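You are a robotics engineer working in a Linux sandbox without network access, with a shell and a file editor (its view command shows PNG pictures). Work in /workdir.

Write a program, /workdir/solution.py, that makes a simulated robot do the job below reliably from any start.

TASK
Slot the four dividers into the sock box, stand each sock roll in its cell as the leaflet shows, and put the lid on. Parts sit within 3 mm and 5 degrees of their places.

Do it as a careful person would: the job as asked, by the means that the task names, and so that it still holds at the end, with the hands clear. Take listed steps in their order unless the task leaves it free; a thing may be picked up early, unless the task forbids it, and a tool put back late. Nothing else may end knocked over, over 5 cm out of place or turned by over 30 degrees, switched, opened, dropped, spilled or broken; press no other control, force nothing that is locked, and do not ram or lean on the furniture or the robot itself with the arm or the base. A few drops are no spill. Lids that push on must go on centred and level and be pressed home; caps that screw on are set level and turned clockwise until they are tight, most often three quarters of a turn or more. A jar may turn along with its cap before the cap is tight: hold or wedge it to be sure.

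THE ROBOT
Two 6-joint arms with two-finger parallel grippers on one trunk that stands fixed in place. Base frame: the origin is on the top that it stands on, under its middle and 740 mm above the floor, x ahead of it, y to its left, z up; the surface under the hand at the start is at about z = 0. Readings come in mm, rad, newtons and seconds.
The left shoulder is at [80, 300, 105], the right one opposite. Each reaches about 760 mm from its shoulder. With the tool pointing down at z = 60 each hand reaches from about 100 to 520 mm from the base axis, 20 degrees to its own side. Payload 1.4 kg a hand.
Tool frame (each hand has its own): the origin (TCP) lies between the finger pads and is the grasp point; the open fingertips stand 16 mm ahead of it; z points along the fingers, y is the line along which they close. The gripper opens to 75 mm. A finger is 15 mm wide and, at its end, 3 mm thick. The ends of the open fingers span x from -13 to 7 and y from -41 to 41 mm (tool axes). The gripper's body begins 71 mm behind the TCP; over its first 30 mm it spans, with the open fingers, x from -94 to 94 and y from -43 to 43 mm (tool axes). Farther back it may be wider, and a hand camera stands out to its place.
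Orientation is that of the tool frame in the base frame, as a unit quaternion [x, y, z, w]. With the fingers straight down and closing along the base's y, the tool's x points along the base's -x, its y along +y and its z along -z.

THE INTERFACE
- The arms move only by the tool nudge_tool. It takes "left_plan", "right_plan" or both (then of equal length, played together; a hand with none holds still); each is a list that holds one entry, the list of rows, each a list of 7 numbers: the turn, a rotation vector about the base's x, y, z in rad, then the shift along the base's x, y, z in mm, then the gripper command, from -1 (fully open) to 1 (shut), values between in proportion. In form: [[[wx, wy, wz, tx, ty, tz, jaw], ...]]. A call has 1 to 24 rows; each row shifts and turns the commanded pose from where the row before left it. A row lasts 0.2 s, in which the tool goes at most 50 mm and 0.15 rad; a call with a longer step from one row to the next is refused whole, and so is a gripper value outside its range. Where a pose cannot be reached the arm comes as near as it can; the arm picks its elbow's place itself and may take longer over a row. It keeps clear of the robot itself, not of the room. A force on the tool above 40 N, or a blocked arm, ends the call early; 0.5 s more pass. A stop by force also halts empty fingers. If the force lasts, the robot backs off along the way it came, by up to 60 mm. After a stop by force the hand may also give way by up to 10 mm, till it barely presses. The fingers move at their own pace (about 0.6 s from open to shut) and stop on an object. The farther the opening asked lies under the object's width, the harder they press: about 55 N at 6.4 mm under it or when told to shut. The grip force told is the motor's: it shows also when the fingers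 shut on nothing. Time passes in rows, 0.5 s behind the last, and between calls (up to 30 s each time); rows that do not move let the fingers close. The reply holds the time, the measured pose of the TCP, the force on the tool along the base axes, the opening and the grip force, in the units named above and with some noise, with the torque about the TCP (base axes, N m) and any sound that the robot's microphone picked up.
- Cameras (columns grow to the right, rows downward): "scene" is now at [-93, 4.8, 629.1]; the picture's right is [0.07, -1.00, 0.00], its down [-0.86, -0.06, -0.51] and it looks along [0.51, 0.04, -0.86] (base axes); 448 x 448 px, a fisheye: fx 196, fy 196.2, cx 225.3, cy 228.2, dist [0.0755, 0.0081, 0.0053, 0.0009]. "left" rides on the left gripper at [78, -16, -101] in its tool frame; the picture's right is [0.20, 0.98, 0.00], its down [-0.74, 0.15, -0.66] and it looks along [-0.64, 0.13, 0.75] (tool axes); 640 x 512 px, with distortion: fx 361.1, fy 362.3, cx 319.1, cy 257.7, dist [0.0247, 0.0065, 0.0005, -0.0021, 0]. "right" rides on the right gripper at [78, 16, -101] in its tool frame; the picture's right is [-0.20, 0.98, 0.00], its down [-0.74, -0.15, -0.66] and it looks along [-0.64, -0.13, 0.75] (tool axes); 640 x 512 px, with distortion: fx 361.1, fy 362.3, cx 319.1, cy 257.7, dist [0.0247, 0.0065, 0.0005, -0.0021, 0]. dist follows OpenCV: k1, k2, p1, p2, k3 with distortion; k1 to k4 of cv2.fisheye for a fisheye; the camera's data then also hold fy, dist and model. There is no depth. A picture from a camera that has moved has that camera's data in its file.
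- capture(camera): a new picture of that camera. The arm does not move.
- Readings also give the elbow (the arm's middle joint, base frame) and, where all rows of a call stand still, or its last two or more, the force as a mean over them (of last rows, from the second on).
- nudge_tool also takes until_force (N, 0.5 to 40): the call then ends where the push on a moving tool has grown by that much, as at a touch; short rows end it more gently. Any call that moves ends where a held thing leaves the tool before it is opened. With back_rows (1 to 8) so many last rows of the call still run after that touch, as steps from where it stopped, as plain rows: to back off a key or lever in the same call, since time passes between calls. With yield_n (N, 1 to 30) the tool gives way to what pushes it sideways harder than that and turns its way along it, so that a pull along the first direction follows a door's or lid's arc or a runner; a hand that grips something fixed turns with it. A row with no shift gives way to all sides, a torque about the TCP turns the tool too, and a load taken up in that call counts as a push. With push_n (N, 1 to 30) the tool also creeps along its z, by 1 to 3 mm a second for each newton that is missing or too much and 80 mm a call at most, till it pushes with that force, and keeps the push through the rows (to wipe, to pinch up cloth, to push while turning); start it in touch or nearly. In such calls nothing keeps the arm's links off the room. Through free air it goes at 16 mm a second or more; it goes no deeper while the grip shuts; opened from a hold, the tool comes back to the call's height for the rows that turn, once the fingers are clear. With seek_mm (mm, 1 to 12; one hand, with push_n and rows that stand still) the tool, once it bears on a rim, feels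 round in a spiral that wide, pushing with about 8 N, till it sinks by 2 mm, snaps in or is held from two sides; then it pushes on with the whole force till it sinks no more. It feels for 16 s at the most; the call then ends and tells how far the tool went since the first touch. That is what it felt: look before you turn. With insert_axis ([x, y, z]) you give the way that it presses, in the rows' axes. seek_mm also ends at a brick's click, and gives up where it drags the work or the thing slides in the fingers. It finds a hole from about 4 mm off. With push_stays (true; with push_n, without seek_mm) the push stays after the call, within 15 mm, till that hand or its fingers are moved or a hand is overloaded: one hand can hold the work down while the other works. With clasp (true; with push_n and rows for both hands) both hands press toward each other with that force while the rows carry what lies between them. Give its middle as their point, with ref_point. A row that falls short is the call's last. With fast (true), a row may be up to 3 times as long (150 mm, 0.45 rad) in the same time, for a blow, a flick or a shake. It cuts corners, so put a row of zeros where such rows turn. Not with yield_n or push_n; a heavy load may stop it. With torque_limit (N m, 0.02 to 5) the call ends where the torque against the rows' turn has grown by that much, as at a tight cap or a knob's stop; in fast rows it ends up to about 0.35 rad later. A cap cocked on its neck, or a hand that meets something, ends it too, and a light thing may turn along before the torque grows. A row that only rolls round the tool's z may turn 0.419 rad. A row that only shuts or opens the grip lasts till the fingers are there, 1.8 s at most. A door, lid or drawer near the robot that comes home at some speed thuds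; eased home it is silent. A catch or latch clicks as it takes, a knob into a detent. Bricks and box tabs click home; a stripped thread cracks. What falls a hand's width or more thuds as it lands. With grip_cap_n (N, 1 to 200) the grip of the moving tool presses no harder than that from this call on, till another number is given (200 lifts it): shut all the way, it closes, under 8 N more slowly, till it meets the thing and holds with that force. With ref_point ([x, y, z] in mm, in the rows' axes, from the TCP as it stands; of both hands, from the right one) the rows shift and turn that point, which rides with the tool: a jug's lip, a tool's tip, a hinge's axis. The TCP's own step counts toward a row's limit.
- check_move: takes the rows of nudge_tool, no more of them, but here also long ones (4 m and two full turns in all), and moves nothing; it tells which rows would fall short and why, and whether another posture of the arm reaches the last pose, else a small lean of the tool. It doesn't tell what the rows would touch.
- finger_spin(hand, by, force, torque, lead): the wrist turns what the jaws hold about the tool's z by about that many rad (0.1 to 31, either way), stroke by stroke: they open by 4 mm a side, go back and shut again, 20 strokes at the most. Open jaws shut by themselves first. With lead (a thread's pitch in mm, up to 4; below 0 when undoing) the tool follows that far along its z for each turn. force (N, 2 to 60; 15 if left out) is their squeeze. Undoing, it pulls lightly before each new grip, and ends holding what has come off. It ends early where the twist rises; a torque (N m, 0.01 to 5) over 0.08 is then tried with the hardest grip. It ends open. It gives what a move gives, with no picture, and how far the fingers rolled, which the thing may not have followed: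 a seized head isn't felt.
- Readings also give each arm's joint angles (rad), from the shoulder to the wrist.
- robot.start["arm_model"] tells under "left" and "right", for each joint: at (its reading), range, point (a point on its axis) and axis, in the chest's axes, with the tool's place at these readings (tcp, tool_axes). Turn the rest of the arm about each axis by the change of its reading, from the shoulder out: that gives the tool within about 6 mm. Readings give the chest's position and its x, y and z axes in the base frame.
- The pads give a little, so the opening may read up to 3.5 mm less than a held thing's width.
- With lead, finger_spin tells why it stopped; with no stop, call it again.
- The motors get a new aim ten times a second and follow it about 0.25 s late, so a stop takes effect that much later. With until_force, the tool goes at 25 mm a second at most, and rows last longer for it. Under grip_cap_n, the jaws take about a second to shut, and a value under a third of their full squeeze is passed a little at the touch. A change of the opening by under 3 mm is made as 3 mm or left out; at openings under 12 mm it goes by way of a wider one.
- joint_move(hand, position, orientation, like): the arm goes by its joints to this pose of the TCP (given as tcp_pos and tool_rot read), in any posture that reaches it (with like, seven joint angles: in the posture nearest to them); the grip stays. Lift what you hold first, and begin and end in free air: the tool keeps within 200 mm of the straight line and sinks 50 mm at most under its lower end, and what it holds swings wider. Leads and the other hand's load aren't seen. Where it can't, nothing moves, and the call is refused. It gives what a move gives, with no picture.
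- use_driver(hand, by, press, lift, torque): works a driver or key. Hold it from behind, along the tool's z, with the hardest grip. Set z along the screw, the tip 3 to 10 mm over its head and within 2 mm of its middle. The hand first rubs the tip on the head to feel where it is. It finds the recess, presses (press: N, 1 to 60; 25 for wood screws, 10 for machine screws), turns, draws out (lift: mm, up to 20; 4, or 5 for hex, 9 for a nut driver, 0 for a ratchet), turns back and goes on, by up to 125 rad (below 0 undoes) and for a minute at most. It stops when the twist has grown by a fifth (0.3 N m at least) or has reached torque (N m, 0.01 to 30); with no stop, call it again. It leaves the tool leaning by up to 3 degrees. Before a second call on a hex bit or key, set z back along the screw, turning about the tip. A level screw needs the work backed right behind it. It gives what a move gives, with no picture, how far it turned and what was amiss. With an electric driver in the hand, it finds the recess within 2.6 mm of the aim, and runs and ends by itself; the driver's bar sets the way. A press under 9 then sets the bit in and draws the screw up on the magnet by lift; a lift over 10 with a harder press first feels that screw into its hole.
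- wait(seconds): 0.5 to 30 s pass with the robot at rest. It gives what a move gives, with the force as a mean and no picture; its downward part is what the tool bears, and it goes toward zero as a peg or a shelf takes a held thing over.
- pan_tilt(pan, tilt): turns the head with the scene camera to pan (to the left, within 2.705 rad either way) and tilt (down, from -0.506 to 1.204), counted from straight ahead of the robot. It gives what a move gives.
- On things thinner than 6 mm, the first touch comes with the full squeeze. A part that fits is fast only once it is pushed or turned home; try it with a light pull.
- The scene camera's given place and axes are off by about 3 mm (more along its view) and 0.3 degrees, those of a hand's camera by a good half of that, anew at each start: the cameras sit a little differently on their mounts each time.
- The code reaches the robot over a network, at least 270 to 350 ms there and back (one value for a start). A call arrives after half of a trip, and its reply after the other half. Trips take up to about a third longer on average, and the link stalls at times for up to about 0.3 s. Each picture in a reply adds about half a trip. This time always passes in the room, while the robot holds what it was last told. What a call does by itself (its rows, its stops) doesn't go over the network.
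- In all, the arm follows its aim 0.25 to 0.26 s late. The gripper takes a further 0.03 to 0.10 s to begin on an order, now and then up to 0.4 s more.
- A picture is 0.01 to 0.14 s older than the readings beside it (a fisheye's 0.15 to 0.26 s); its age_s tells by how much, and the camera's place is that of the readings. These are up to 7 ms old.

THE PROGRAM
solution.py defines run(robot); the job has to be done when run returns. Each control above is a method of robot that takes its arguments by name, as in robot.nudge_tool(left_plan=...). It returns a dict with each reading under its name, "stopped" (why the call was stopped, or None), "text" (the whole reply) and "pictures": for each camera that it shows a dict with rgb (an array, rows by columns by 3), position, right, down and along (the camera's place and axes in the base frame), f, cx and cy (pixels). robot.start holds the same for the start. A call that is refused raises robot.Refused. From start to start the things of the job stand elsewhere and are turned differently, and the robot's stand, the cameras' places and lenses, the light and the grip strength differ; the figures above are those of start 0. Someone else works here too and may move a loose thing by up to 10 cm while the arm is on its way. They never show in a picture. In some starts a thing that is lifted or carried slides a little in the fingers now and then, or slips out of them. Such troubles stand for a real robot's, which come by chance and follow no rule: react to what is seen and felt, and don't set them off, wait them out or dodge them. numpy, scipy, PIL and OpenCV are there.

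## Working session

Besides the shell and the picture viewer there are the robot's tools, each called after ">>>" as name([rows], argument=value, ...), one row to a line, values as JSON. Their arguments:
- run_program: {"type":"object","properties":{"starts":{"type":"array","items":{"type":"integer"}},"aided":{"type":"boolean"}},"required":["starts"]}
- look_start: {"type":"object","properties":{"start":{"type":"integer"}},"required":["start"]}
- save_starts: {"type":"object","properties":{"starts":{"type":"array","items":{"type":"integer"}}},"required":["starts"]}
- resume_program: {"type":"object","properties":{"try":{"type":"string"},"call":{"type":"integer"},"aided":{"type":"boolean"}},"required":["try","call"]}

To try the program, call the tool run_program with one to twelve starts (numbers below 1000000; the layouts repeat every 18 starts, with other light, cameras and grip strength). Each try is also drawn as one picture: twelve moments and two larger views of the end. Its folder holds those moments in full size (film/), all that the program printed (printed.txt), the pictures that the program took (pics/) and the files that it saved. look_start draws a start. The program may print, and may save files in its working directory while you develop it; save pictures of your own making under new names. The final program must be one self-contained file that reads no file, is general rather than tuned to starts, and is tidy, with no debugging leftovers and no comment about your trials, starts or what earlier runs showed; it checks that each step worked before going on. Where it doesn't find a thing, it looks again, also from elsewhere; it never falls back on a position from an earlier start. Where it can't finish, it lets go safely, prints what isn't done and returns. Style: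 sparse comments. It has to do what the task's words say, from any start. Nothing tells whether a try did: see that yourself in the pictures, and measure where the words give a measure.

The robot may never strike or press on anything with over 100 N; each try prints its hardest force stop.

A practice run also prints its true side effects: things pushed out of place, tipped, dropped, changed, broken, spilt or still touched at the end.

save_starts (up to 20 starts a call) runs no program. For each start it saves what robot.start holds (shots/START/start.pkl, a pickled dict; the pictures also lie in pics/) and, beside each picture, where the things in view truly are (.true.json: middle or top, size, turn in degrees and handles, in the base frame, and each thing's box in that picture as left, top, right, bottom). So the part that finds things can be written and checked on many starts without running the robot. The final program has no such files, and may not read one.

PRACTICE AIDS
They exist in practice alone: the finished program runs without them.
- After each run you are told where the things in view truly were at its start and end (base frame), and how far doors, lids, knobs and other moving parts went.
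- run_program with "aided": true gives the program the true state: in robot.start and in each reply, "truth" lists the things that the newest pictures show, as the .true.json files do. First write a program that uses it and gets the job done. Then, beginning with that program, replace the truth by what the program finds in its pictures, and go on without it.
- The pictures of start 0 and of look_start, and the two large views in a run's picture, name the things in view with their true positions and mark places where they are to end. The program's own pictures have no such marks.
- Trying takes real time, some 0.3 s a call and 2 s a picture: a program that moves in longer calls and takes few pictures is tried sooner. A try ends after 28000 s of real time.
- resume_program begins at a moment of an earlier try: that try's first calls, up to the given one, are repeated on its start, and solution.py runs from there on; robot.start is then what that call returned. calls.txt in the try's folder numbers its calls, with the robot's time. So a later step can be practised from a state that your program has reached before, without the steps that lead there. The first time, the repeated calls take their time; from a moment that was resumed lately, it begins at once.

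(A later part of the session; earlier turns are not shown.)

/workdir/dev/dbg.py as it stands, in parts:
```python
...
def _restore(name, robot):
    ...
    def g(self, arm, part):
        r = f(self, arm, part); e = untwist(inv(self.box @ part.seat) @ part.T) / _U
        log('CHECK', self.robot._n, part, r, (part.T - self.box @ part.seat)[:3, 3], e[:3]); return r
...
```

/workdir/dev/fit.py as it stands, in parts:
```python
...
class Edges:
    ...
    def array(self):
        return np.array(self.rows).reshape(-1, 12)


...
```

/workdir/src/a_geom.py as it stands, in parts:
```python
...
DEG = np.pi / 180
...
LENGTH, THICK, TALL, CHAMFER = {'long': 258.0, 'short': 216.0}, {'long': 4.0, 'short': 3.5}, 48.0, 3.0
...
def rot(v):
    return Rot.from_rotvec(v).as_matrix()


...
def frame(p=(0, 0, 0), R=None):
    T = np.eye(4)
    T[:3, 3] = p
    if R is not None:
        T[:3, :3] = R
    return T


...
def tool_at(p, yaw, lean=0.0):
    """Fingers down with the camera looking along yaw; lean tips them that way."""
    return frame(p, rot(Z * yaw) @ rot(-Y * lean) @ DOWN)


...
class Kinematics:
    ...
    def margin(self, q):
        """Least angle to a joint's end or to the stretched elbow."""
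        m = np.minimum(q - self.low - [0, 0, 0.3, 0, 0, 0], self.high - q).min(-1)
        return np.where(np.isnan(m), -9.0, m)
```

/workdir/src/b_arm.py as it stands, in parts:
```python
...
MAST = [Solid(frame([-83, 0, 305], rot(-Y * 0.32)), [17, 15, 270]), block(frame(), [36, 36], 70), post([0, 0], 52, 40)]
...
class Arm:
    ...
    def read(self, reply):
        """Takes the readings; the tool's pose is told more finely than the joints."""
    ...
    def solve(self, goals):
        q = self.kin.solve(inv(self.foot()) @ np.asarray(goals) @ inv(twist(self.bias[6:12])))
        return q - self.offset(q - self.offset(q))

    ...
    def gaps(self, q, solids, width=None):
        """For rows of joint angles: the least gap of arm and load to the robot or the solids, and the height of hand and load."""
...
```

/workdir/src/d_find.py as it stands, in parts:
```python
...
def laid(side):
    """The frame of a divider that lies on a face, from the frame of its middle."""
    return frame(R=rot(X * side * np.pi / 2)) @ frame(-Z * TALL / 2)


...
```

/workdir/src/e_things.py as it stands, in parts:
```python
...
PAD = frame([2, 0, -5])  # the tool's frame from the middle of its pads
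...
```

```bash
cd /workdir; cat src/d_find.py; cat dev/dbg.py dev/r1.py; cat mk.sh
```

```text
# ---------------------------------------------------------------- finding things

# Tones of the socks, as View.tone measures them.
SOCKS = {'black': (-0.8, 0.02, 0.02), 'grey': (-0.02, 0.01, 0.0), 'white': (0.45, 0.03, -0.04),
         'blue': (-0.31, -0.28, 0.43), 'green': (-0.41, -0.4, -0.34), 'teal': (-0.27, -0.62, 0.01),
         'red': (-0.41, 0.79, -0.04), 'yellow': (0.0, 0.17, -0.87), 'pink': (0.22, 0.38, 0.11)}
MAP_X, MAP_Y = np.arange(-240, 960, 4.0), np.arange(-640, 1000, 4.0)
MAP = grid(MAP_X, MAP_Y).reshape(len(MAP_X), len(MAP_Y), 2)


def level(P, z):
    return np.concatenate([P[..., :2], np.full(P.shape[:-1] + (1,), z)], -1)


def outline(half, z, step=12.0):
    return np.concatenate([edge(u * a - t * b + z * Z, u * a + t * b + z * Z, u, 0, step)[:, :3] for u, t, a, b in sides(half)])


def match(view, image, inside, outside, yaws=(0.0,), hidden=0.5):
    """For each yaw, a map of the table: the image's mean at a shape's inside points less that at its outside points."""
    points = np.r_[inside, outside]
    weights = np.r_[np.full(len(inside), 1 / len(inside)), np.full(len(outside), -1 / len(outside))]
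    half = int(np.linalg.norm(points[:, :2], axis=1).max() / 4) + 1
    score = np.zeros((len(yaws), *MAP.shape[:2]), np.float32)
    for z in np.unique(points[:, 2]):
        value, free = view.sample(image, level(MAP, z))
        plane, on = np.float32((value - hidden) * free), points[:, 2] == z
        for k, yaw in enumerate(yaws):
            kernel = np.zeros((2 * half + 1,) * 2, np.float32)
            np.add.at(kernel, tuple(((points[on] @ rot(Z * yaw).T)[:, :2] / 4).round().astype(int).T + half), weights[on])
            score[k] += cv2.filter2D(plane, -1, kernel, borderType=cv2.BORDER_CONSTANT)
    return score


def best_match(score, yaws):
    k, i, j = np.unravel_index(score.argmax(), score.shape)
    return upright([*MAP[i, j], 0], yaws[k]), score.max()


def flat(turn, shift, rise=0.5):
    """Covariance for a thing that stands on the table."""
    return np.diag(np.array([0.1 * DEG, 0.1 * DEG, turn * DEG, shift, shift, rise]) ** 2)


def levelled(T, z=0.0):
    return upright([T[0, 3], T[1, 3], z], yaw_of(T))


def box_outline(eye):
    return np.concatenate([edge(u * a - t * (b - 5) + Z * z, u * a + t * (b - 5) + Z * z, -u, WARM, 8)
                           for u, t, a, b in sides(BOX) for z in [RIM if eye @ u < a else 0]])


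def find_box(view):
    yaws = np.arange(-90, 90, 4) * DEG
    T, score = best_match(match(view, view.wood, np.r_[outline(BOX - 7, 0), outline(BOX - 7, RIM), outline(BOX / 2, RIM)],
                                np.r_[outline(BOX + 45, 0), outline(BOX + 25, RIM)], yaws), yaws)
    fit = Fit(view, box_outline, T, flat(3, 8), 8)
    if score > 0.4 and fit.share > 0.5:
        T = levelled(fit.T)
        return T if T[:3, 0] @ T[:3, 3] > 0 else T @ upright([0, 0, 0], np.pi)


def frame_edges(eye, bar, z):
    """Both borders of the lit top of a wooden frame as big as the box."""
    return np.concatenate([edge(u * (a - d) - t * (b - d - 3) + Z * z, u * (a - d) + t * (b - d - 3) + Z * z, u * s, channel)
                           for u, t, a, b in sides(BOX) for d, s, channel in ((0, -1, WARM if eye @ u < a else LIGHT), (bar, 1, LIGHT))])


def box_edges(eye):
    return frame_edges(eye, WALL, RIM)


def lid_edges(eye):
    """The lid's frame has its origin under the plug. Of the knob, its foot shows and the far side of its top."""
    def arc(radius, z, angles, channel, weight):
        P = ring(radius, z, 36)[angles] @ rot(Z * np.arctan2(eye[1], eye[0])).T
        return [edge(a, b, -level(a, 0), channel, weight=weight) for a, b in zip(P, P[1:])]

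    return np.concatenate([frame_edges(eye, LID_BAR, LID_TOP), *arc(9, LID_TOP - 1, range(-7, 8), WARM, 1),
                           *arc(KNOB_R - 0.8, KNOB_TOP - 0.8, range(13, 24), ANY, 0.5)])


def find_lid(view):
    yaws = np.arange(-90, 90, 3) * DEG
    T, score = best_match(match(view, view.wood, outline(BOX - LID_BAR / 2, LID_TOP),
                                np.r_[outline(BOX - 35, LID_TOP), outline(BOX + 14, LID_TOP)], yaws), yaws)
    fit = Fit(view, lid_edges, T, flat(2, 5), 4)
    if score > 0.35 and fit.share > 0.4:
        return levelled(fit.T)


def sheet_edges(eye):
    """The leaflet's frame has its origin at the middle of its lower edge, z up the sheet and y to its left."""
    w, h = SHEET[0] / 2, SHEET[1]
    return np.r_[edge(-Y * w, Y * w, Z, LIGHT), edge(Z * h - Y * w, Z * h + Y * w, -Z, LIGHT),
                 edge(Y * w, Y * w + Z * h, -Y, LIGHT), edge(-Y * w, Z * h - Y * w, Y, LIGHT)]


def find_sheet(view, box):
    lean = frame(R=rot(Y * SHEET_LEAN))
    inside = apply(lean, np.r_[grid([0], np.arange(-200, 201, 20), [9]), grid([0], [-203, 203], [40, 80, 120])])
    outside = np.r_[grid([-12], np.arange(-200, 201, 20), [0]), apply(lean, grid([0], [-222, 222], [9, 40, 80, 120]))]
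    yaws = yaw_of(box) + np.arange(-40, 41, 2) * DEG
    score = match(view, np.clip((view.light - 1.1) / 0.4, 0, 1) * (view.wood < 0.5), inside, outside, yaws)
    T, score = best_match(score * (apply(inv(box), level(MAP, 0))[..., 0] > BOX[0]), yaws)
    C = adjoint(inv(lean)) @ flat(1.5, 5) @ adjoint(inv(lean)).T + np.diag([0, 2 * DEG, 0, 0, 0, 0]) ** 2
    fit = Fit(view, sheet_edges, T @ lean, C, 6)
    if score > 0.4:
        return fit.T


def spirals(view, T, reach):
    """Centres, scores and tones of the socks' spirals in the plane of T, the best first."""
    x, y = np.mgrid[-19:20, -19:20]
    r, angle = np.hypot(x, y), np.arctan2(y, x)
    window = np.clip((18 - r) / 3, 0, 1) * np.clip(r / 3, 0, 1)
    window /= window.sum()
    wave = np.exp(1j * (r * 2 * np.pi / SPIRAL - angle))
    sectors = window * np.maximum(np.cos(angle - np.arange(8)[:, None, None] * np.pi / 4), 0) ** 2 * 4
    axis = np.arange(-reach - 19, reach + 20)
    tone, free = view.sample(view.tone, apply(T, grid(axis, axis, [0])).reshape(len(axis), len(axis), 3))
    detail = np.clip(tone[..., 0] - cv2.GaussianBlur(tone[..., 0], (0, 0), 2.5), -0.15, 0.15) * free
    power, seen = (fftconvolve(a, window, 'valid') for a in (detail ** 2, free * 1.0))
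    answer = fftconvolve(detail, (window * wave)[::-1, ::-1], 'valid')
    score = np.abs(answer) / np.sqrt(power + 0.015 ** 2) * (seen > 0.8)
    found = []
    for i, j in np.argwhere((score == maximum_filter(score, 35)) & (score > 0.3)):
        if min(i, j) > 0 and max(i, j) < 2 * reach:
            patch = np.s_[i:i + 39, j:j + 39]
            fine = [0.5 * (a - c) / (a - 2 * b + c) for a, b, c in (score[i - 1:i + 2, j], score[i, j - 1:j + 2])]
            match = (sectors * detail[patch] * (wave * np.conj(answer[i, j])).real).sum((1, 2)) / abs(answer[i, j])
            even = np.sort(match / np.sqrt((sectors * detail[patch] ** 2).sum((1, 2)) + 0.015 ** 2))[:4].mean()
            if even > 0.2:
                found.append((apply(T, np.r_[np.array([i, j]) - reach + fine, 0]), even, np.median(tone[patch][(r < 17) & free[patch]], 0)))
    return sorted(found, key=lambda f: -f[1])


def tone_gap(tone, name):
    """How far a tone lies from a sock's, in standard deviations."""
    want = np.array(SOCKS[name])
    return np.linalg.norm((tone - want) / np.r_[0.2, np.full(2, 0.04 + 0.1 * np.linalg.norm(want[1:]))], axis=-1)


def table_top(view, limit, known):
    """A map of the table within a limiting map: the hull of the places known to be on it, and of the grey patches that they touch."""
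    tone, free = view.sample(view.tone, level(MAP, 0))
    grey = np.uint8((np.abs(tone) < [0.3, 0.05, 0.05]).all(-1) & free & limit)
    label = cv2.connectedComponents(cv2.erode(grey, np.ones((7, 7))))[1]
    hull = cv2.convexHull(cv2.findNonZero(np.uint8(np.isin(label, label[known & (label > 0)]) | known)))
    return cv2.erode(cv2.fillConvexPoly(np.zeros_like(grey), hull, 1), np.ones((5, 5))) > 0


def roll_hints(view):
    """A map of how likely the scene picture makes a roll. Grey shows by its shaded foot, white by its top."""
    shade, maps = view.tone[..., 0], []
    plain = (np.abs(view.tone[..., 1:]) < 0.09).all(-1)
    bare = plain & (np.abs(shade + 0.12) < 0.33)
    for name, tone in SOCKS.items():
        if name == 'grey':
            around = cv2.medianBlur(np.uint8(np.clip(128 + 100 * shade, 0, 255)), 31) / 100 - 1.28
            like = np.clip(cv2.GaussianBlur(np.abs(shade - around), (0, 0), 1.5) / 0.15, 0, 1) * plain * (np.abs(shade + 0.2) < 0.45)
        else:
            lit = view.tone + np.clip(tone[0] - shade, 0, 0.1 if name == 'white' else 0.7)[..., None] * X
            like = np.clip(3.5 - tone_gap(lit, name), 0, 1) * ~bare
        heights = {'grey': (-8, 12), 'white': (52, 64)}.get(name, (4, 32, 60))
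        inside, outside = np.concatenate([ring(r, z, 8) for r in (8, 17) for z in heights]), np.r_[ring(42, heights[0]), ring(42, heights[-1])]
        maps.append(match(view, np.float32(np.maximum(like, 0.15 * ~bare)), inside, outside, hidden=0.2)[0])
    return np.max(maps, 0)


def rack_hints(view):
    """A map of how much wood stands about each place."""
    return match(view, view.wood, np.concatenate([ring(r, TALL / 2, r // 3) for r in (30, 60, 90, 120)]), ring(220, 0, 40), hidden=0)[0]


def divider_edges(kind, held=False, above=-1.0):
    """The divider's frame has its origin at the middle of its lower edge."""
    x, y, c, channel = LENGTH[kind] / 2, THICK[kind] / 2, CHAMFER, ANY if held else WARM if kind == 'long' else RED
    corners = np.array([[x - c, 0, TALL], [c - x, 0, TALL], [-x, 0, TALL - c], [-x, 0, c], [c - x, 0, 0], [x - c, 0, 0], [x, 0, c], [x, 0, TALL - c]])
    ahead = np.roll(corners, -1, 0)
    normals = unit(np.cross(Y, ahead - corners))
    notches = grid([-1, 1], [0], [1]) * ([PITCH[1] / 2, 0, TALL / 2 + 3] if kind == 'long' else [PITCH[0] / 2, 0, 3])

    def model(eye):
        E, seen = [], ((eye - corners) * normals).sum(1) > 0
        for k, (a, b, n) in enumerate(zip(corners, ahead, normals)):
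            if held or n[2] > -0.5:
                for t in (Y, -Y):
                    if seen[k] != (eye @ t > y):
                        E.append(edge(a + t * y, b + t * y, -n - t, channel, 3))
                    elif seen[k] and n[2] > 0.9:
                        E.append(edge(a + t * y, b + t * y, -t, LIGHT, 3))
            if seen[k] != seen[k - 1]:
                E.append(edge(a - Y / 2, a + Y / 2, -n - normals[k - 1], channel, weight=4))
            elif seen[k] and abs(a[0]) == x:
                E.append(edge(a - Y / 2, a + Y / 2, Z, LIGHT, weight=3))
        if held and abs(eye[1]) > 60:
            E += [edge(p + X * s, p + X * s + Z * 18, X * np.sign(s), ANY, 3) for p in notches + Y * y * np.sign(eye[1]) for s in (2.2, -2.2)]
        E = np.concatenate(E)
        return E[E[:, 2] > above - 0.5]
    return model


def laid(side):
    """The frame of a divider that lies on a face, from the frame of its middle."""
    return frame(R=rot(X * side * np.pi / 2)) @ frame(-Z * TALL / 2)


def lying(view, kind, near):
    """Likely frames of a divider that lies near a point: on the table, on other dividers or on the box."""
    slope = np.linalg.norm([cv2.Sobel(view.tone, -1, dx, 1 - dx) for dx in (0, 1)], axis=0).sum(-1)
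    image = cv2.GaussianBlur(cv2.dilate(np.clip(slope - 0.3, 0, 1), np.ones((5, 5))), (0, 0), 1.5) - 0.5 * view.wood
    half, yaws, found = np.array([LENGTH[kind], TALL]) / 2, np.arange(-90, 90, 3) * DEG, []
    for z in (6, 56, 82):
        score = match(view, image, outline(half, z, 6), outline(half - 12, z), yaws, 0) - np.linalg.norm(MAP - near[:2], axis=2) / 1500
        found += [(*best_match(score[k:k + 2], yaws[k:]), z) for k in range(0, len(yaws), 2)]
    return [shifted(T, Z * z) @ laid(side) for T, _, z in sorted(found, key=lambda f: -f[1])[:12] for side in (1, -1)]


def find_dividers(views, T, clear):
    """Kinds and frames of the dividers that stand about the frame T, roughly along its x, where clear(points) holds."""
    along, across, slopes = np.arange(-260, 261, 2.0), np.arange(-220, 221.0), np.arange(-0.5, 0.5, 0.008)
    ridges, tones = [], []
    for z in TALL + np.array([0, 4, 8]):
        P = apply(T, grid(along, across, [z])).reshape(len(along), len(across), 3)
        total = count = tone = 0
        for view in views:
            value, free = view.sample(view.channels, P)
            value = cv2.GaussianBlur(value, (0, 0), 0.7, sigmaY=1.5)
            beside = np.maximum(np.roll(value, 4, 1), np.roll(value, -4, 1))
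            ridge = (value - beside)[..., [WARM, RED]].max(-1) / (value[..., LIGHT] + 0.2)
            free = cv2.erode(np.uint8(free), np.ones((3, 9)))
            total += free * (np.clip(ridge / 0.12, 0, 1) * (value[..., WARM] > 0.2 * value[..., LIGHT]) * clear(P) - 0.35)
            count, tone = count + free, tone + value * free[..., None]
        ridges.append(np.float32(total / np.maximum(count, 1)))
        tones.append(tone)
    found = []
    while len(found) < 6:
        best = (0,)
        for k, ridge in enumerate(ridges):
            for slope in slopes:
                straight = cv2.warpAffine(ridge, np.array([[1, 2 * slope, along[0] * slope], [0, 1, 0]]), ridge.shape[::-1], flags=17)
                sums = np.cumsum(straight, 0)
                sums = sums[110:] - sums[:-110]
                i, j = np.unravel_index(sums.argmax(), sums.shape)
                best = max(best, (sums[i, j], k, slope, i, j))
        if best[0] < 20:
            break
        _, k, slope, i, j = best
        line = np.arange(len(along)), np.clip(j + along * slope, 0, len(across) - 1).round().astype(int)
        tone = (tones[k][line] * np.maximum(ridges[k][line], 0)[:, None])[i:i + 110].sum(0)
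        kind = 'short' if tone[RED] > tone[WARM] else 'long'
        n = round(LENGTH[kind] / 2 / np.hypot(1, slope))
        sums = np.convolve(ridges[k][line], np.ones(n), 'same')
        x = np.average(along, weights=np.exp(sums - sums.max()))
        found.append((kind, T @ upright([x, across[j] + x * slope, 4 * k], np.arctan(slope))))
        for ridge in ridges:
            ridge[(np.abs(across - across[j] - along[:, None] * slope) < 16) & (np.abs(along - x) < n + 30)[:, None]] = -0.35
    return found


def read_panel(view, sheet):
    """The leaflet's view from above: names of the rolls by cell, back row first and from the left."""
    fit = Fit(view, sheet_edges, sheet, spread(2, 8), 40)
    discs = PANEL + grid([0], [0], [24.5, 0, -24.5])[:, None] + grid([0], [29.3, 0, -29.3], [0])
    tone, free = view.sample(view.tone, apply(fit.T, discs.reshape(9, 1, 3) + ring(5.5, 0)[:, ::-1]))
    tone = np.median(tone, 1) - [np.median(tone[..., 0]) + 0.15, 0.05, -0.08]
    cost = np.array([tone_gap(tone / 0.65, name) for name in SOCKS]).T
    cells, names = linear_sum_assignment(cost ** 2)
    if fit.share > 0.5 and free.all() and cost[cells, names].max() < 5:
        return [list(SOCKS)[k] for k in names]


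import sys as _sys, copy as _copy, traceback as _tb
np.set_printoptions(precision=1, suppress=True, linewidth=220)
_os.makedirs('dbg', exist_ok=True)
_LOG = open('log.txt', 'w')
def log(*a):
    print(*a, file=_LOG); _LOG.flush()
def _where(k=2):
    f, out = _sys._getframe(k), []
    while f is not None:
        if f.f_code.co_name in ('slot', 'slotted', 'stands', 'cover', 'covers', 'take', 'calibrate', 'read_leaflet', 'find_dividers', 'find_rolls', 'carry', 'drag', 'pick_lid', 'recover', 'lift', 'grasp', 'relay', 'withdraw', 'rescue', 'trace', 'landings'): out.append('%s:%d' % (f.f_code.co_name, f.f_lineno))
        f = f.f_back
    return '/'.join(out[::-1])
def _dump(job, name, light=False, **extra):
    def plain(o, drop=()): return {k: v for k, v in o.__dict__.items() if k not in ('robot', 'edges', 'kin', 'held', 'arms', 'parts', 'left', 'right', 'fixtures', 'fix', 'stand') + drop}
    S = dict(job=plain(job, ('top', 'hints', 'unseen') if light else ()), things=[(type(t).__name__, plain(t)) for t in job.parts], fixtures=[s.__dict__ for s in job.fixtures],
             arms=[(plain(a, ('reply',) if light else ()), a.kin.__dict__, job.parts.index(a.held) if a.held in job.parts else None) for a in job.arms], **extra)
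    try: _pickle.dump(S, open(name, 'wb'))
    except Exception as e: log('DUMP FAILED', e)
def _restore(name, robot):
    S = _pickle.load(open(name, 'rb'))
    def make(c, d):
        o = c.__new__(c); o.__dict__.update(d); return o
    job = make(Job, S['job']); job.robot = robot; job.fixtures = [make(Solid, d) for d in S['fixtures']]
    job.parts = [make(globals()[c], d) for c, d in S['things']]
    for t in job.parts:
        if isinstance(t, Divider): t.edges = Divider(t.name, t.T).edges
    job.arms = []
    for d, k, h in S['arms']:
        a = make(Arm, d); a.kin = make(Kinematics, k); a.robot = robot; a.stand = [post(a.kin.base, 61, 120), block(frame(a.kin.base - Y * 50 * a.side), [45, 61], 48)]; a.__dict__.setdefault("barred", []); a.held = None if h is None else job.parts[h]; job.arms.append(a)
    job.left, job.right = job.arms
    return job, S
_views = []
_U = np.array([DEG] * 3 + [1] * 3)
def _draw():
    while _views:
        n, tag, v = _views.pop(0)
        im = (255 * (np.clip(v.rgb[..., ::-1], 0, 255) / 255) ** 0.8).astype(np.uint8).copy()
        for k, f in enumerate(getattr(v, 'fits', [])):
            if hasattr(f, 'uv'):
                for u, hh, vv in zip(f.uv, f.hit, f.free):
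                    if vv: cv2.circle(im, tuple(int(x) for x in u.round()), 1, ((0, 255, 0) if f.model is box_edges else (255, 255, 0)) if hh else (0, 0, 255), -1)
        for r in getattr(v, 'rolls', []): cv2.circle(im, tuple(int(x) for x in v.project(r.T[:3, 3] + Z * ROLL_H)), 3, (255, 0, 255), -1)
        cv2.putText(im, '%d %s' % (n, tag), (5, 500), 0, 0.6, (255, 255, 255), 2)
        cv2.imwrite('dbg/%03d.jpg' % n, im)
_fit = Fit.__init__
def _dbg_fit(f, view, model, *a, **k):
    _fit(f, view, model, *a, **k); f.model = model
    view.__dict__.setdefault('fits', []).append(f)
    if _QUIET: view.fits.pop()
    elif model is not box_edges and not view.fisheye:
        log('     fit %s: hits %d share %.2f strain %.1f d' % (_where(), f.hits, f.share, f.strain), getattr(f, 'd', np.zeros(6)) / _U, 'sd', np.sqrt(np.diag(f.C)) / _U)
Fit.__init__ = _dbg_fit
_look, _alook = Job.look, Arm.look
def _dbg_alook(self, *a):
    self._v = v = _alook(self, *a); return v
def _dbg_look(self, arm, *a, **k):
    _draw()
    n, tag = self.robot._n + 1, _where()
    _dump(self, 'dbg/%03d.pkl' % n, True, tag=tag, hand=arm.name)
    before = arm.pose()
    Arm.look = _dbg_alook
    try: return _look(self, arm, *a, **k)
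    finally:
        v = arm.__dict__.pop('_v', None)
        if v:
            _views.append((n, tag, v)); f = (getattr(v, 'fits', None) or [None])[0]
            log('%3d %-5s %-30s' % (n, arm.name, tag), 'box %s hits %3d share %.2f strain %4.1f' % ('ok' if f.good else '--', f.hits, f.share, f.strain) if f else '', 'moved', (arm.pose() - before)[:3, 3], 'tcp', arm.pose()[:3, 3], 'w %.1f' % arm.width, 'rolls', len(self.loose(Roll)))
Job.look = _dbg_look
_settle = Arm.settle
def _dbg_settle(self, goal, *a, **k):
    n = self.robot._n; e0 = untwist(inv(self.pose()) @ goal)
    _settle(self, goal, *a, **k)
    log('     settle %s calls %d from' % (_where(), self.robot._n - n), e0 / _U, 'to', untwist(inv(self.pose()) @ goal) / _U, 'F', self.force)
Arm.settle = _dbg_settle
_glide = Arm.glide
def _dbg_glide(self, goal, *a, **k):
    _glide(self, goal, *a, **k)
    log('     glide %d %s z %.1f left' % (self.robot._n, _where(), goal[2, 3]), untwist(inv(self.pose()) @ goal) / _U, 'F', self.force)
Arm.glide = _dbg_glide
_sink = Arm.sink
def _dbg_sink(self, *a, **k):
    r = _sink(self, *a, **k); log('     sink %s left %.1f' % (_where(), r), 'F', self.force); return r
Arm.sink = _dbg_sink
_choose = Job.choose
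def _dbg_choose(self, arm, thing, *a, **k):
    t0 = _time.process_time(); r = _choose(self, arm, thing, *a, **k)
    if r[1] is None: log('     choose', arm.name, thing, thing.T[:3, 3], 'none')
    else:
        def yl(T): return '(yaw %.0f lean %.0f)' % (np.arctan2(-T[0, 1], T[1, 1]) / DEG, np.arccos(np.clip(-T[2, 2], -1, 1)) / DEG)
        log('     choose', arm.name, thing, thing.T[:3, 3], 'cost %.0f' % r[0], r[1][:3, 3], yl(thing.T @ r[1]), yl(r[2] @ r[1]), 't %.1f' % (_time.process_time() - t0))
    return r
Job.choose = _dbg_choose
def _wrap_check(name):
    f = getattr(Job, name)
    def g(self, arm, part):
        r = f(self, arm, part); e = untwist(inv(self.box @ part.seat) @ part.T) / _U
        log('CHECK', self.robot._n, part, r, (part.T - self.box @ part.seat)[:3, 3], e[:3]); return r
    setattr(Job, name, g)
for _n in ('slotted', 'stands', 'covers'): _wrap_check(_n)
_complain = Job.complain
def _dbg_complain(self, t):
    _complain(self, t); _draw(); _dump(self, 'dbg/trouble_%03d.pkl_' % self.robot._n)
    log('TROUBLE', self.robot._n, repr(t), '/'.join('%s:%d' % (f.name, f.lineno) for f in _tb.extract_tb(t.__traceback__) if 'dbg' not in f.name))
Job.complain = _dbg_complain
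def checkpoint(job, step):
    _draw(); _dump(job, 'cp_%03d.pkl' % job.robot._n, step=step); log('CHECKPOINT call', job.robot._n, 'step', step, 'cpu %.0f' % _time.process_time())
_search = Arm.search
def _dbg_search(self, a, b, free):
    t0 = _time.process_time()
    try: r = None; r = _search(self, a, b, free); return r
    finally: log('SEARCH', _where(), self.name, a, b, 'vias', r and len(r), 'cpu %.1f' % (_time.process_time() - t0))
Arm.search = _dbg_search
_QUIET = []
_trace = Job.trace
def _dbg_trace(self, arm, part):
    t0, T0 = _time.process_time(), part.T
    _view = Job.view
    def view(*a, **k):
        _QUIET.clear(); v = _view(*a, **k); _QUIET.append(1); return v
    Job.view = view
    try: _trace(self, arm, part)
    finally:
        Job.view = _view; _QUIET.clear()
        name = {'Lid': 'lid', 'Divider': part.name + ' divider', 'Roll': part.name + ' sock'}[type(part).__name__]
        true = [(t['centre'], t['yaw'], t['tilt']) for t in arm.reply.get('truth') or [] if name in t['name']]
        half = {'Lid': 17.5, 'Divider': 24, 'Roll': 32}[type(part).__name__]
        log('TRACE', self.robot._n, part, 'from', T0[:3, 3], '%.0f' % (yaw_of(T0) / DEG), 'to', apply(part.T, Z * half), 'yaw %.1f tilt %.1f' % (yaw_of(part.T) / DEG, np.arccos(min(part.T[2, 2], 1)) / DEG), 'true', true, 'cpu %.1f' % (_time.process_time() - t0))
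Job.trace = _dbg_trace
_DROP = dict(rows=None)
_send = Arm.send
def _dbg_send(self, aims):
    if not self.held or _DROP['rows'] is None or self.opening > 0: return _send(self, aims)
    j = _DROP['rows']; _DROP['rows'] -= len(aims)
    if j >= len(aims): return _send(self, aims)
    _DROP['rows'] = None
    rows = []
    for k, T in enumerate(self.kin.chain(aims[:j + 3])[0]):
        turn, shift = rotvec(T[:3, :3] @ self.sent[:3, :3].T).round(4), (T - self.sent)[:3, 3].round(1)
        self.sent = frame(self.sent[:3, 3] + shift, rot(turn) @ self.sent[:3, :3])
        rows.append([*turn.tolist(), *shift.tolist(), float(1 - (self.held.width + 14) * (k >= j) / 37.5)])
    self.aim = aims[:j + 3][-1]
    rows += [[0] * 6 + rows[-1][6:]] * 3 + [[0] * 6 + [1]] * 5
    for part in (rows[:-20], rows[-20:]):
        for i in range(0, len(part), 24): self.read(self.robot.nudge_tool(**{self.name + '_plan': [part[i:i + 24]]}))
    log('DROP', self.robot._n, self.held, _where(), 'w', self.width, 'step %.0f' % np.linalg.norm(rows[min(j, len(rows) - 1)][3:6]), (self.pose() @ self.hold)[:3, 3])
    raise Trouble('forced drop')
Arm.send = _dbg_send

def run(robot):
    robot = Recorder(robot)
    opt = eval(open('/workdir/dev/opt.txt').read())
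    dice = np.random.default_rng(int(np.sum(robot.start['pictures']['scene']['rgb'])) if robot.start['pictures'].get('scene') else 0)
    if opt.get('resume'):
        job, S = _restore(opt['resume'], robot); first = opt.get('step', S.get('step'))
        for a in job.arms: a.read(robot.start)
        for p in job.parts: p.__dict__.setdefault('fallen', None)
        if 'trouble' in opt['resume']:
            job.setbacks = 1
            for a in job.arms: job.recover(a, True)
            job.survey()
    else: job, first = Job(robot), -1
    if first >= 0 or job.attempt(job.read_leaflet):
        log(job.plan)
        rolls = [(Roll, name, cell) for name, cell in zip(job.plan, CELLS)]
        for k, step in enumerate(SLOTS + rolls + rolls + [COVER]):
            if k >= first and k in opt.get('steps', range(99)):
                checkpoint(job, k)
                if k in opt.get('drops', ()): _DROP['rows'] = int(dice.integers(*{Divider: (40, 75), Roll: (8, 45), Lid: (8, 36)}[step[0]]))
                if not job.attempt(job.assemble, *step) and (job.left.held or not job.seated(step[2]) or job.seated(step[2]).fallen is not None): log('GIVEN UP'); print('GIVEN UP', k); break
    checkpoint(job, 99)
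    for arm in job.arms: job.withdraw(arm)
    print('checked', sum(p.checked for p in job.parts), 'calls', robot._n); _draw()
#!/bin/bash
cd /workdir; cat src/[a-y]_*.py dev/rec.py dev/dbg.py "$@" > solution.py; python3 -m py_compile solution.py
```

```bash
cd /workdir; cat dev/t101.py; cat dev/t102.py; ls /tmp/ld_*.pkl; cat dev/env.py dev/off.py dev/mont.py; cat dev/t100.py
```

```text
exec(open('/workdir/dev/env.py').read())
def mkv(d):
    v=View.__new__(View); v.__dict__.update(d); return v
for f in sorted(glob.glob('/tmp/ld_*'))[int(sys.argv[1])::2]:
    tag,name,T,origin,box,tb,V,true=pickle.load(open(f,'rb')); near,far=[mkv(v) for v in V]
    if true['tilt']<20: continue
    t0=time.process_time(); model=divider_edges(name,True); fits=[]
    A=adjoint(frame(Z*TALL/2)); C=A@spread([6,3,4],[6,6,6])@A.T
    G=lying(near,name,T[:3,3])
    for g in G:
        a=Fit(near,model,g,C,25); b=Fit(far,model,a.T,C/4,20); a=Fit(near,model,b.T,C/9,10)
        fits.append((a.hits+b.hits,min(a.share,b.share),b.T))
    order=sorted(range(len(fits)),key=lambda k:-fits[k][0]*fits[k][1])
    print(tag,name,'slip',T[:2,3].round(),round(yaw_of(T)/DEG),'true',true['centre'],true['yaw'],true['tilt'],'off',tb and (box[:2,3]-tb[0][:2]).round(),'cpu %.0f'%(time.process_time()-t0))
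    for k in order[:3]:
        h,s,B=fits[k]; print('     ',k,h,round(s,2),apply(B,Z*24).round(),'yaw %.0f tilt %.0f pitch %.0f up'%(yaw_of(B)/DEG,np.arccos(B[2,2])/DEG,np.arcsin(B[2,0])/DEG),B[:2,2].round(1))
exec(open('/workdir/dev/off.py').read())
def mkv(d):
    v=View.__new__(View); v.__dict__.update(d); return v
ims=[]
for f in sys.argv[1:]:
    tag,name,T,origin,box,tb,V,true=pickle.load(open('/tmp/ld_%s.pkl'%f,'rb')); near,far=[mkv(v) for v in V]
    model=divider_edges(name,True); A=adjoint(frame(Z*TALL/2)); C=A@spread([6,3,4],[6,6,6])@A.T
    p=np.array(true['centre'])+np.r_[box[:2,3]-tb[0][:2],0]; R=[]
    for side in (1,-1):
        g=upright(p,true['yaw']*DEG)@laid(side)
        a=Fit(near,model,g,C,25); b=Fit(far,model,a.T,C/4,20); a=Fit(near,model,b.T,C/9,10); R.append((a.hits+b.hits,a,b)); print(f,side,a.hits,a.share,b.hits,b.share,np.arccos(b.T[2,2])/DEG,b.T[:2,2])
    _,a,b=max(R,key=lambda r:r[0]); row=[]
    for v,ft in ((near,a),(far,b)):
        v.rgb=np.exp(np.stack([v.tone[...,0]+v.tone[...,1]*2/3-v.tone[...,2]/3,v.tone[...,0]-v.tone[...,1]/3-v.tone[...,2]/3,v.tone[...,0]+v.tone[...,2]*2/3-v.tone[...,1]/3],-1))*100
        c=v.project(p).round().astype(int); x0,y0=np.clip(c-[200,75],0,[240,362])
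        row.append(marks(v,[ft],(x0,y0,x0+400,y0+150),2))
    ims.append(np.hstack(row))
cv2.imwrite('/tmp/m.png',np.vstack(ims))
/tmp/ld_042_125_057.pkl
/tmp/ld_042_125_078.pkl
/tmp/ld_042_125_178.pkl
/tmp/ld_042_125_272.pkl
/tmp/ld_042_126_054.pkl
/tmp/ld_042_126_150.pkl
/tmp/ld_042_126_279.pkl
/tmp/ld_042_127_056.pkl
/tmp/ld_042_127_152.pkl
/tmp/ld_042_127_251.pkl
/tmp/ld_042_128_055.pkl
/tmp/ld_042_128_156.pkl
/tmp/ld_042_128_250.pkl
/tmp/ld_042_128_337.pkl
/tmp/ld_042_130_044.pkl
/tmp/ld_042_130_076.pkl
/tmp/ld_042_130_178.pkl
/tmp/ld_042_130_281.pkl
/tmp/ld_043_132_051.pkl
/tmp/ld_043_133_042.pkl
/tmp/ld_043_134_044.pkl
/tmp/ld_043_135_052.pkl
/tmp/ld_043_136_047.pkl
/tmp/ld_044_139_092.pkl
/tmp/ld_044_143_326.pkl
import sys,glob,pickle,json,time
sys.path.insert(0,'/workdir/dev')
for _f in sorted(glob.glob('/workdir/src/[a-y]_*.py')): exec(compile(open(_f).read(),_f,'exec'))
from load import *
from mont import mont
from zoom import zoom
np.set_printoptions(precision=2,suppress=True,linewidth=190)
"""Offline access to the looks of a run."""
exec(open('/workdir/dev/env.py').read())
import os
_src=open('/workdir/dev/dbg.py').read(); _pickle=pickle
exec(_src[_src.index('def _restore'):_src.index('_views = []')])
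class Rb:
    def __init__(s,p): s.p=p
    def capture(s,camera): return dict(pictures={camera:pic(s.p)})
def looks(d,match='',only=None):
    R={n:r for n,name,kw,r in records(d) if name=='capture'}
    cp=sorted(glob.glob(d+'/cp_*.pkl'))
    full=pickle.load(open(cp[0],'rb'))['job'] if cp else {}
    for f in sorted(glob.glob(d+'/dbg/[0-9]*.pkl'),key=lambda f:int(os.path.basename(f)[:-4])):
        n=int(os.path.basename(f)[:-4]); S=pickle.load(open(f,'rb'))
        if match in S['tag'] and n in R and (only is None or n in only):
            p=R[n]['pictures'][S['hand']]
            job,S=_restore(f,Rb(p))
            for k in ('top','hints','unseen'):
                if k in full: setattr(job,k,full[k].copy())
            job.truth=R[n].get('truth'); job.file=p['file']
            yield n,S['tag'],job,[a for a in job.arms if a.name==S['hand']][0]
def marks(v,fits,box=None,k=3,gamma=0.8):
    im=(255*(np.clip(v.rgb[...,::-1],0,255)/255)**gamma).astype(np.uint8).copy()
    x0,y0,x1,y1=box or (0,0,640,512); im=cv2.resize(im[y0:y1,x0:x1],None,fx=k,fy=k,interpolation=cv2.INTER_CUBIC)
    for f in fits:
        if hasattr(f,'uv'):
            for u,hh,vv in zip(f.uv,f.hit,f.free):
                cv2.circle(im,tuple(int(x) for x in ((u-[x0,y0]+.5)*k-.5).round()),1,((255,255,0) if hh else (0,0,255)) if vv else (255,0,0),-1)
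    return im
import cv2,glob,numpy as np,sys
def mont(files,out,cols=2,scale=1.0):
    ims=[cv2.imread(x) if isinstance(x,str) else x for x in files]
    H=max(i.shape[0] for i in ims); W=max(i.shape[1] for i in ims)
    o=[]
    for f,i in zip(files,ims):
        c=np.zeros((H,W,3),np.uint8); c[:i.shape[0],:i.shape[1]]=i
        c=cv2.resize(c,None,fx=scale,fy=scale,interpolation=cv2.INTER_AREA if scale<1 else cv2.INTER_CUBIC)
        if isinstance(f,str): cv2.putText(c,f.split('/')[-1][:-4],(3,c.shape[0]-5),0,0.45,(0,255,255),1)
        o.append(c)
    while len(o)%cols: o.append(np.zeros_like(o[0]))
    cv2.imwrite(out,np.vstack([np.hstack(o[i:i+cols]) for i in range(0,len(o),cols)]))
if __name__=='__main__':
    mont(sys.argv[4:],sys.argv[1],int(sys.argv[2]),float(sys.argv[3]))
exec(open('/workdir/dev/off.py').read())
import os
for d in sorted(sum((glob.glob('runs/%s'%a) for a in sys.argv[1:]),[])):
    L=list(looks(d,'landings')); last=None
    for (n,tag,job,arm),(n2,tag2,job2,arm2) in zip(L[::2],L[1::2]):
        part=[p for p in job.parts if getattr(p,'fallen',None) is not None][0]
        if isinstance(part,Lid): continue
        true=min([t for t in job2.truth if part.name+' divider' in t['name']],key=lambda t:np.linalg.norm(np.subtract(t['centre'],part.fallen[:3,3])[:2])-100*(t['tilt']>20))
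        if true==last: continue
        last=true; V=[job.look(arm),job2.look(arm2)]
        for v in V:
            for k in ('rolls','rgb','bare','light'): v.__dict__.pop(k,None)
        box=[t['centre'] for t in job2.truth if t['name'].endswith('box')]
        pickle.dump((d[5:].replace('start','')+'_%d'%n,part.name,part.fallen,part.origin,job2.box,box,[v.__dict__ for v in V],true),open('/tmp/ld_%s_%03d.pkl'%(d[5:].replace('start',''),n),'wb'))
```

```bash
cd /workdir; ls runs/044_start139/dbg/09*.jpg runs/044_start143/dbg/32*.jpg; python3 dev/mont.py /tmp/m.png 2 1 runs/044_start139/dbg/092.jpg runs/044_start139/dbg/09[3-5].jpg runs/044_start143/dbg/32[6-9].jpg
```

```text
runs/044_start139/dbg/092.jpg
runs/044_start139/dbg/094.jpg
runs/044_start143/dbg/326.jpg
runs/044_start143/dbg/328.jpg
```

View /tmp/m.png

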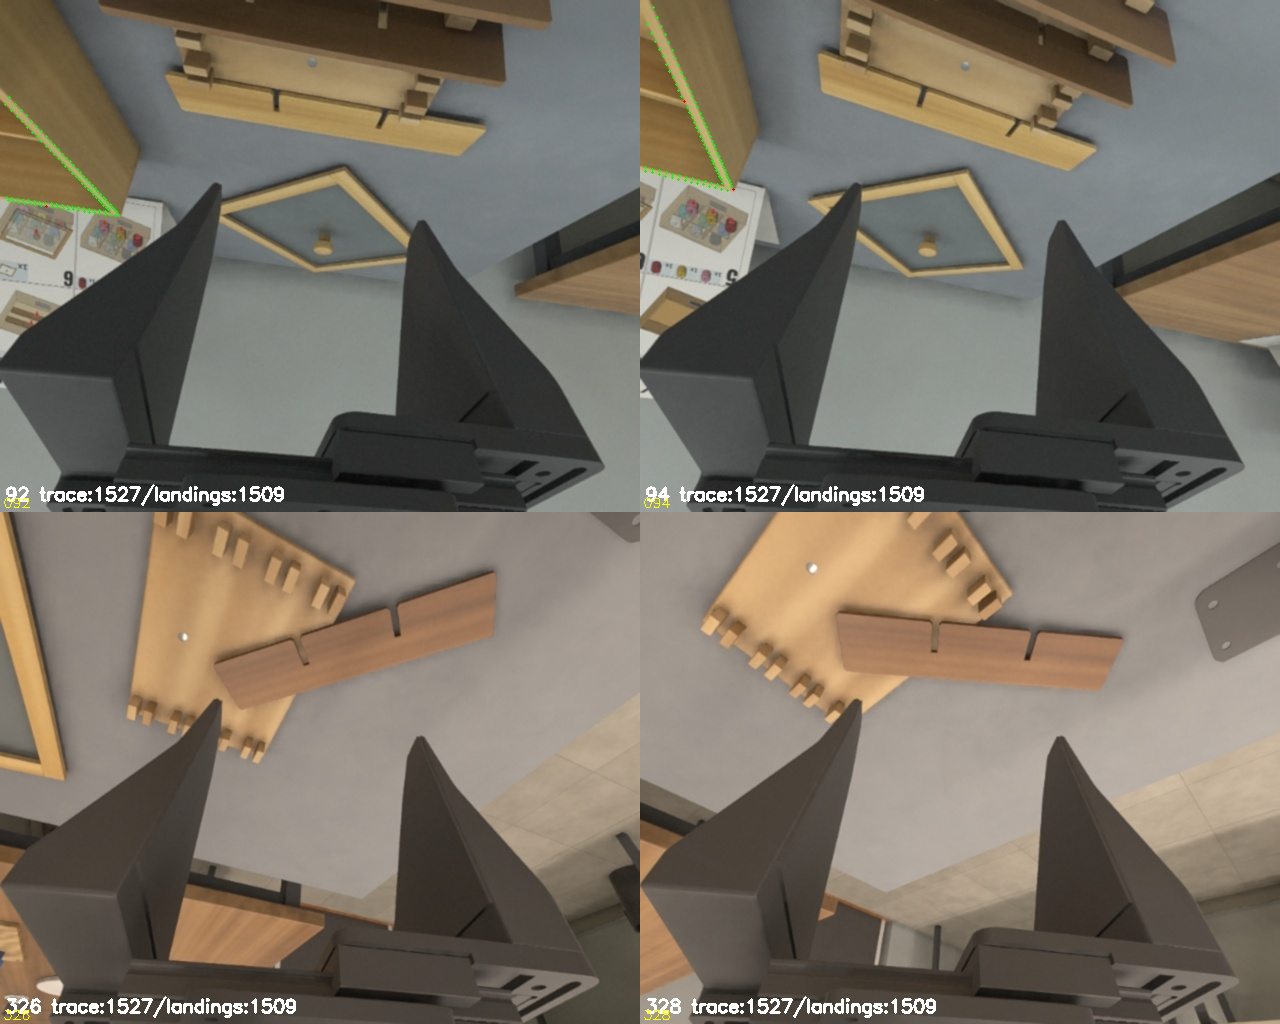

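```bash
cd /workdir; cat > dev/t103.py <<'EOF'
exec(open('/workdir/dev/off.py').read())
job,S=_restore('runs/044_start139/dbg/trouble_084.pkl_',None)
L,R=job.arms
for a in job.arms: a.bias=a.bias*0
def ev(MEET,verbose=False):
    out={}
    for half in (129,108):
        M=MEET@frame(X*(129-half)*0)
        H=frame([half-12,0,TALL/2],rot(-Y*np.pi/2))
        PL=[];PR=[]
        for side in (1,-1):
            fl=M@frame(Z*TALL/2)@laid(side)
            for d in (0,55):
                PR+= [fl@H@frame(-Z*d)]
                for x in (15-half,-30,half-80):
                    for yaw in (0,np.pi): PL+=[M@frame(Z*TALL/2)@tool_at([x,0,14],yaw)@frame(-Z*d)]
        PU=[M@tool_at([e-half,0,TALL-14],0,lean*DEG)@PAD@frame(-Z*d) for e in (36,60) for lean in (0,15,30) for d in (0,55)]
        PR+=[M@H@frame(-Z*d) for d in (0,55)]
        for nm,a,P in (('Lflat',L,PL),('Lup',L,PU),('R',R,PR)):
            q=a.solve(P); m=a.kin.margin(q); g=a.gaps(q,MAST)
            if verbose: print(half,nm,m.round(2),'\n   gap',g.min(0).round(),'\n',q[m.argmin()].round(2))
            out[nm]=min(out.get(nm,9),m.min()); out[nm+'g']=min(out.get(nm+'g',999),g[:,0].min()); out[nm+'h']=min(out.get(nm+'h',999),g[:,1].min())
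    return out
if __name__=='__main__':
    rng=np.random.default_rng(0); best=[]
    def mk(p): return frame(p[:3],rot(Z*p[3]*DEG)@rot(Y*p[5]*DEG)@rot(X*p[4]*DEG))
    def sc(p):
        o=ev(mk(p)); return min(o['Lflat'],o['Lup'],o['R'],(min(o['Lflatg'],o['Lupg'],o['Rg'])-15)/50,(o['Rh']-82)/50),o
    p=np.array([320,80,165,-120,20,0.]); 
    b=max([(sc(p*[1,1,1,1,s,1])[0],s) for s in (1,-1)]); p[4]*=b[1]; s0,o=sc(p); print(p,s0,o)
    for k in range(500):
        n=p+rng.normal(size=6)*[15,15,8,5,4,4]*rng.choice([0.3,1,2]); s,o=sc(n)
        if s>s0: p,s0=n,s; print(k,p.round(),round(s,3),{k:round(float(v),2) for k,v in o.items()})
    ev(mk(p),True)
EOF
time python3 dev/t103.py 2>&1 | tail -32
```

```text
[ 320.   80.  165. -120.   20.    0.] -0.7330588977760155 {'Lflat': np.float64(0.04785381181900883), 'Lflatg': np.float64(60.0), 'Lflath': np.float64(163.5267765000173), 'Lup': np.float64(-0.14263881650864318), 'Lupg': np.float64(60.0), 'Luph': np.float64(141.96080182211392), 'R': np.float64(-0.7330588977760155), 'Rg': np.float64(60.0), 'Rh': np.float64(83.29884076564869)}
1 [ 334.   69.  155. -123.   20.   -9.] -0.702 {'Lflat': 0.14, 'Lflatg': 60.0, 'Lflath': 103.16, 'Lup': -0.17, 'Lupg': 60.0, 'Luph': 111.58, 'R': -0.7, 'Rg': 60.0, 'Rh': 101.92}
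3 [ 332.   90.  150. -121.   24.   -9.] -0.64 {'Lflat': 0.24, 'Lflatg': 60.0, 'Lflath': 99.81, 'Lup': -0.23, 'Lupg': 60.0, 'Luph': 107.55, 'R': -0.64, 'Rg': 60.0, 'Rh': 94.64}
6 [ 339.   84.  153. -119.   25.   -9.] -0.606 {'Lflat': 0.26, 'Lflatg': 60.0, 'Lflath': 105.14, 'Lup': -0.16, 'Lupg': 60.0, 'Luph': 112.01, 'R': -0.61, 'Rg': 60.0, 'Rh': 97.11}
7 [ 383.  143.  182. -106.   28.  -18.] -0.37 {'Lflat': 0.25, 'Lflatg': 60.0, 'Lflath': 82.94, 'Lup': -0.27, 'Lupg': 60.0, 'Luph': 121.2, 'R': -0.37, 'Rg': 60.0, 'Rh': 156.81}
8 [ 383.  163.  161. -102.   31.  -13.] -0.351 {'Lflat': 0.26, 'Lflatg': 60.0, 'Lflath': 91.41, 'Lup': -0.2, 'Lupg': 60.0, 'Luph': 112.61, 'R': -0.35, 'Rg': 60.0, 'Rh': 117.94}
9 [ 380.  161.  159. -100.   30.  -12.] -0.341 {'Lflat': 0.19, 'Lflatg': 60.0, 'Lflath': 90.7, 'Lup': -0.12, 'Lupg': 60.0, 'Luph': 110.52, 'R': -0.34, 'Rg': 60.0, 'Rh': 113.87}
18 [383. 165. 161. -98.  31. -12.] -0.313 {'Lflat': 0.18, 'Lflatg': 60.0, 'Lflath': 93.97, 'Lup': -0.1, 'Lupg': 60.0, 'Luph': 113.7, 'R': -0.31, 'Rg': 60.0, 'Rh': 116.37}
23 [382. 165. 159. -99.  31. -14.] -0.311 {'Lflat': 0.2, 'Lflatg': 60.0, 'Lflath': 82.5, 'Lup': -0.15, 'Lupg': 60.0, 'Luph': 107.93, 'R': -0.31, 'Rg': 60.0, 'Rh': 120.08}
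95 [396. 212. 188. -98.  39.  -7.] -0.301 {'Lflat': 0.32, 'Lflatg': 60.0, 'Lflath': 150.17, 'Lup': -0.29, 'Lupg': 60.0, 'Luph': 153.89, 'R': -0.3, 'Rg': 60.0, 'Rh': 126.54}
407 [396. 206. 188. -99.  38.  -8.] -0.3 {'Lflat': 0.31, 'Lflatg': 60.0, 'Lflath': 144.46, 'Lup': -0.28, 'Lupg': 60.0, 'Luph': 151.21, 'R': -0.3, 'Rg': 60.0, 'Rh': 129.22}
129 Lflat [0.4  0.64 0.66 0.59 0.62 0.31 0.34 0.41 0.45 0.44 0.41 0.32 0.4  0.64 0.66 0.59 0.62 0.31 0.34 0.41 0.45 0.44 0.41 0.32] 
   gap [ 60. 144.] 
 [ 0.27 -0.36  1.94  0.87  1.54  1.75]
129 Lup [ 0.47  0.42  0.27  0.12 -0.01 -0.28  0.55  0.45  0.37  0.24  0.12 -0.15] 
   gap [ 60. 151.] 
 [-0.52 -0.1   1.63  1.52  0.66 -2.34]
129 R [ 0.76  0.65 -0.27 -0.3  -0.29 -0.25] 
   gap [ 60. 132.] 
 [ 0.65 -0.05  2.39 -0.59  0.81 -2.36]
108 Lflat [0.47 0.65 0.66 0.59 0.64 0.39 0.43 0.42 0.45 0.44 0.43 0.41 0.47 0.65 0.66 0.59 0.64 0.39 0.43 0.42 0.45 0.44 0.43 0.41] 
   gap [ 60. 147.] 
 [ 0.17 -0.36  1.96  0.87  1.48  1.67]
108 Lup [ 0.54  0.45  0.36  0.22  0.1  -0.17  0.63  0.45  0.46  0.34  0.23 -0.03] 
   gap [ 60. 154.] 
 [-0.45 -0.17  1.68  1.45  0.67 -2.22]
108 R [ 0.79  0.69 -0.27 -0.29 -0.3  -0.27] 
   gap [ 60. 129.] 
 [ 0.67  0.32  2.03 -0.61  0.83  2.36]
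real	0m16.782s
user	0m16.747s
sys	0m0.112s
```

```bash
cd /workdir; cat > dev/t104.py <<'EOF'
exec(open('/workdir/dev/off.py').read())
job,S=_restore('runs/044_start139/dbg/trouble_084.pkl_',None)
L,R=job.arms
for a in job.arms: a.bias=a.bias*0
def ev(M,mode,verbose=False):
    out={}
    for half in (129,108):
        H=frame([half-12,0,TALL/2],rot(-Y*np.pi/2))
        PL=[];PR=[]
        if mode=='flat':
            for side in (1,-1):
                PR+= [M@laid(side)@H@frame(-Z*d) for d in (0,55)]
            PL=[M@tool_at([x,0,14],yaw)@frame(-Z*d) for d in (0,30) for x in (15-half,-30,half-80) for yaw in (0,np.pi)]
        else:
            PL=[M@tool_at([e-half,0,TALL-14],0,lean*DEG)@PAD@frame(-Z*d) for e in (36,60) for lean in (0,15,30) for d in (0,55)]
            PR=[M@H@frame(-Z*d) for d in (0,55)]
        for nm,a,P in (('L',L,PL),('R',R,PR)):
            q=a.solve(P); m=a.kin.margin(q); g=a.gaps(q,MAST)
            if verbose: print(half,nm,m.round(2),'\n   gap',g.min(0).round(),'\n',q[m.argmin()].round(2))
            out[nm]=min(out.get(nm,9),m.min()); out[nm+'g']=min(out.get(nm+'g',999),g[:,0].min()); out[nm+'h']=min(out.get(nm+'h',999),g[:,1].min())
    return out
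def mk(p): return frame(p[:3],rot(Z*p[3]*DEG)@rot(Y*p[5]*DEG)@rot(X*p[4]*DEG))
if __name__=='__main__':
  for mode in ('flat','up'):
    from scipy.optimize import differential_evolution as de
    def sc(p):
        o=ev(mk(p),mode); return min(o['L'],o['R'],(min(o['Lg'],o['Rg'])-15)/50,(min(o['Rh'],o['Lh'])-82)/50),o
    r=de(lambda p:-sc(p)[0],[(250,480),(-50,200),(110,260),(-160,-70),(-30,30),(-30,30)],popsize=8,maxiter=40,seed=0,polish=False)
    print(mode,r.x.round(),sc(r.x)); ev(mk(r.x),mode,True)
EOF
time python3 dev/t104.py 2>&1 | tail -32
```

```text
flat [ 358.  162.  155. -110.   15.   -5.] (np.float64(0.19766206526065022), {'L': np.float64(0.19834645550460483), 'Lg': np.float64(60.0), 'Lh': np.float64(103.0988113796034), 'R': np.float64(0.19766206526065022), 'Rg': np.float64(60.0), 'Rh': np.float64(92.51070237357305)})
129 L [0.32 0.32 0.34 0.34 0.32 0.34 0.22 0.2  0.22 0.22 0.2  0.23] 
   gap [ 60. 103.] 
 [-0.14  0.1   1.5   1.34  1.38  1.11]
129 R [0.59 0.44 0.21 0.2 ] 
   gap [60. 94.] 
 [ 0.84 -0.21  2.83 -0.97  1.19 -1.86]
108 L [0.34 0.33 0.34 0.34 0.33 0.34 0.22 0.21 0.22 0.22 0.21 0.23] 
   gap [ 60. 105.] 
 [-0.08  0.06  1.54  1.33  1.39  1.17]
108 R [0.66 0.49 0.21 0.2 ] 
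   gap [60. 93.] 
 [ 0.87 -0.11  2.76 -1.    1.22 -1.86]
up [473.  23. 172. -95.  30. -24.] (np.float64(0.38461574863023573), {'L': np.float64(0.5746157747576925), 'Lg': np.float64(60.0), 'Lh': np.float64(101.56105480017355), 'R': np.float64(0.38461574863023573), 'Rg': np.float64(60.0), 'Rh': np.float64(164.18717568778027)})
129 L [0.81 0.64 0.94 0.8  0.75 0.66 0.77 0.61 0.97 0.8  0.8  0.71] 
   gap [ 60. 102.] 
 [ 0.47  0.07  1.49  0.93  1.43 -1.04]
129 R [0.43 0.39] 
   gap [ 60. 173.] 
 [0.02 0.39 1.35 1.14 0.42 1.32]
108 L [0.78 0.61 0.98 0.8  0.79 0.71 0.74 0.57 0.96 0.79 0.84 0.76] 
   gap [ 60. 110.] 
 [ 0.53  0.11  1.42  0.96  1.47 -0.99]
108 R [0.38 0.4 ] 
   gap [ 60. 164.] 
 [0.19 0.36 1.55 0.65 0.49 1.67]
real	1m19.237s
user	1m19.287s
sys	0m0.096s
```

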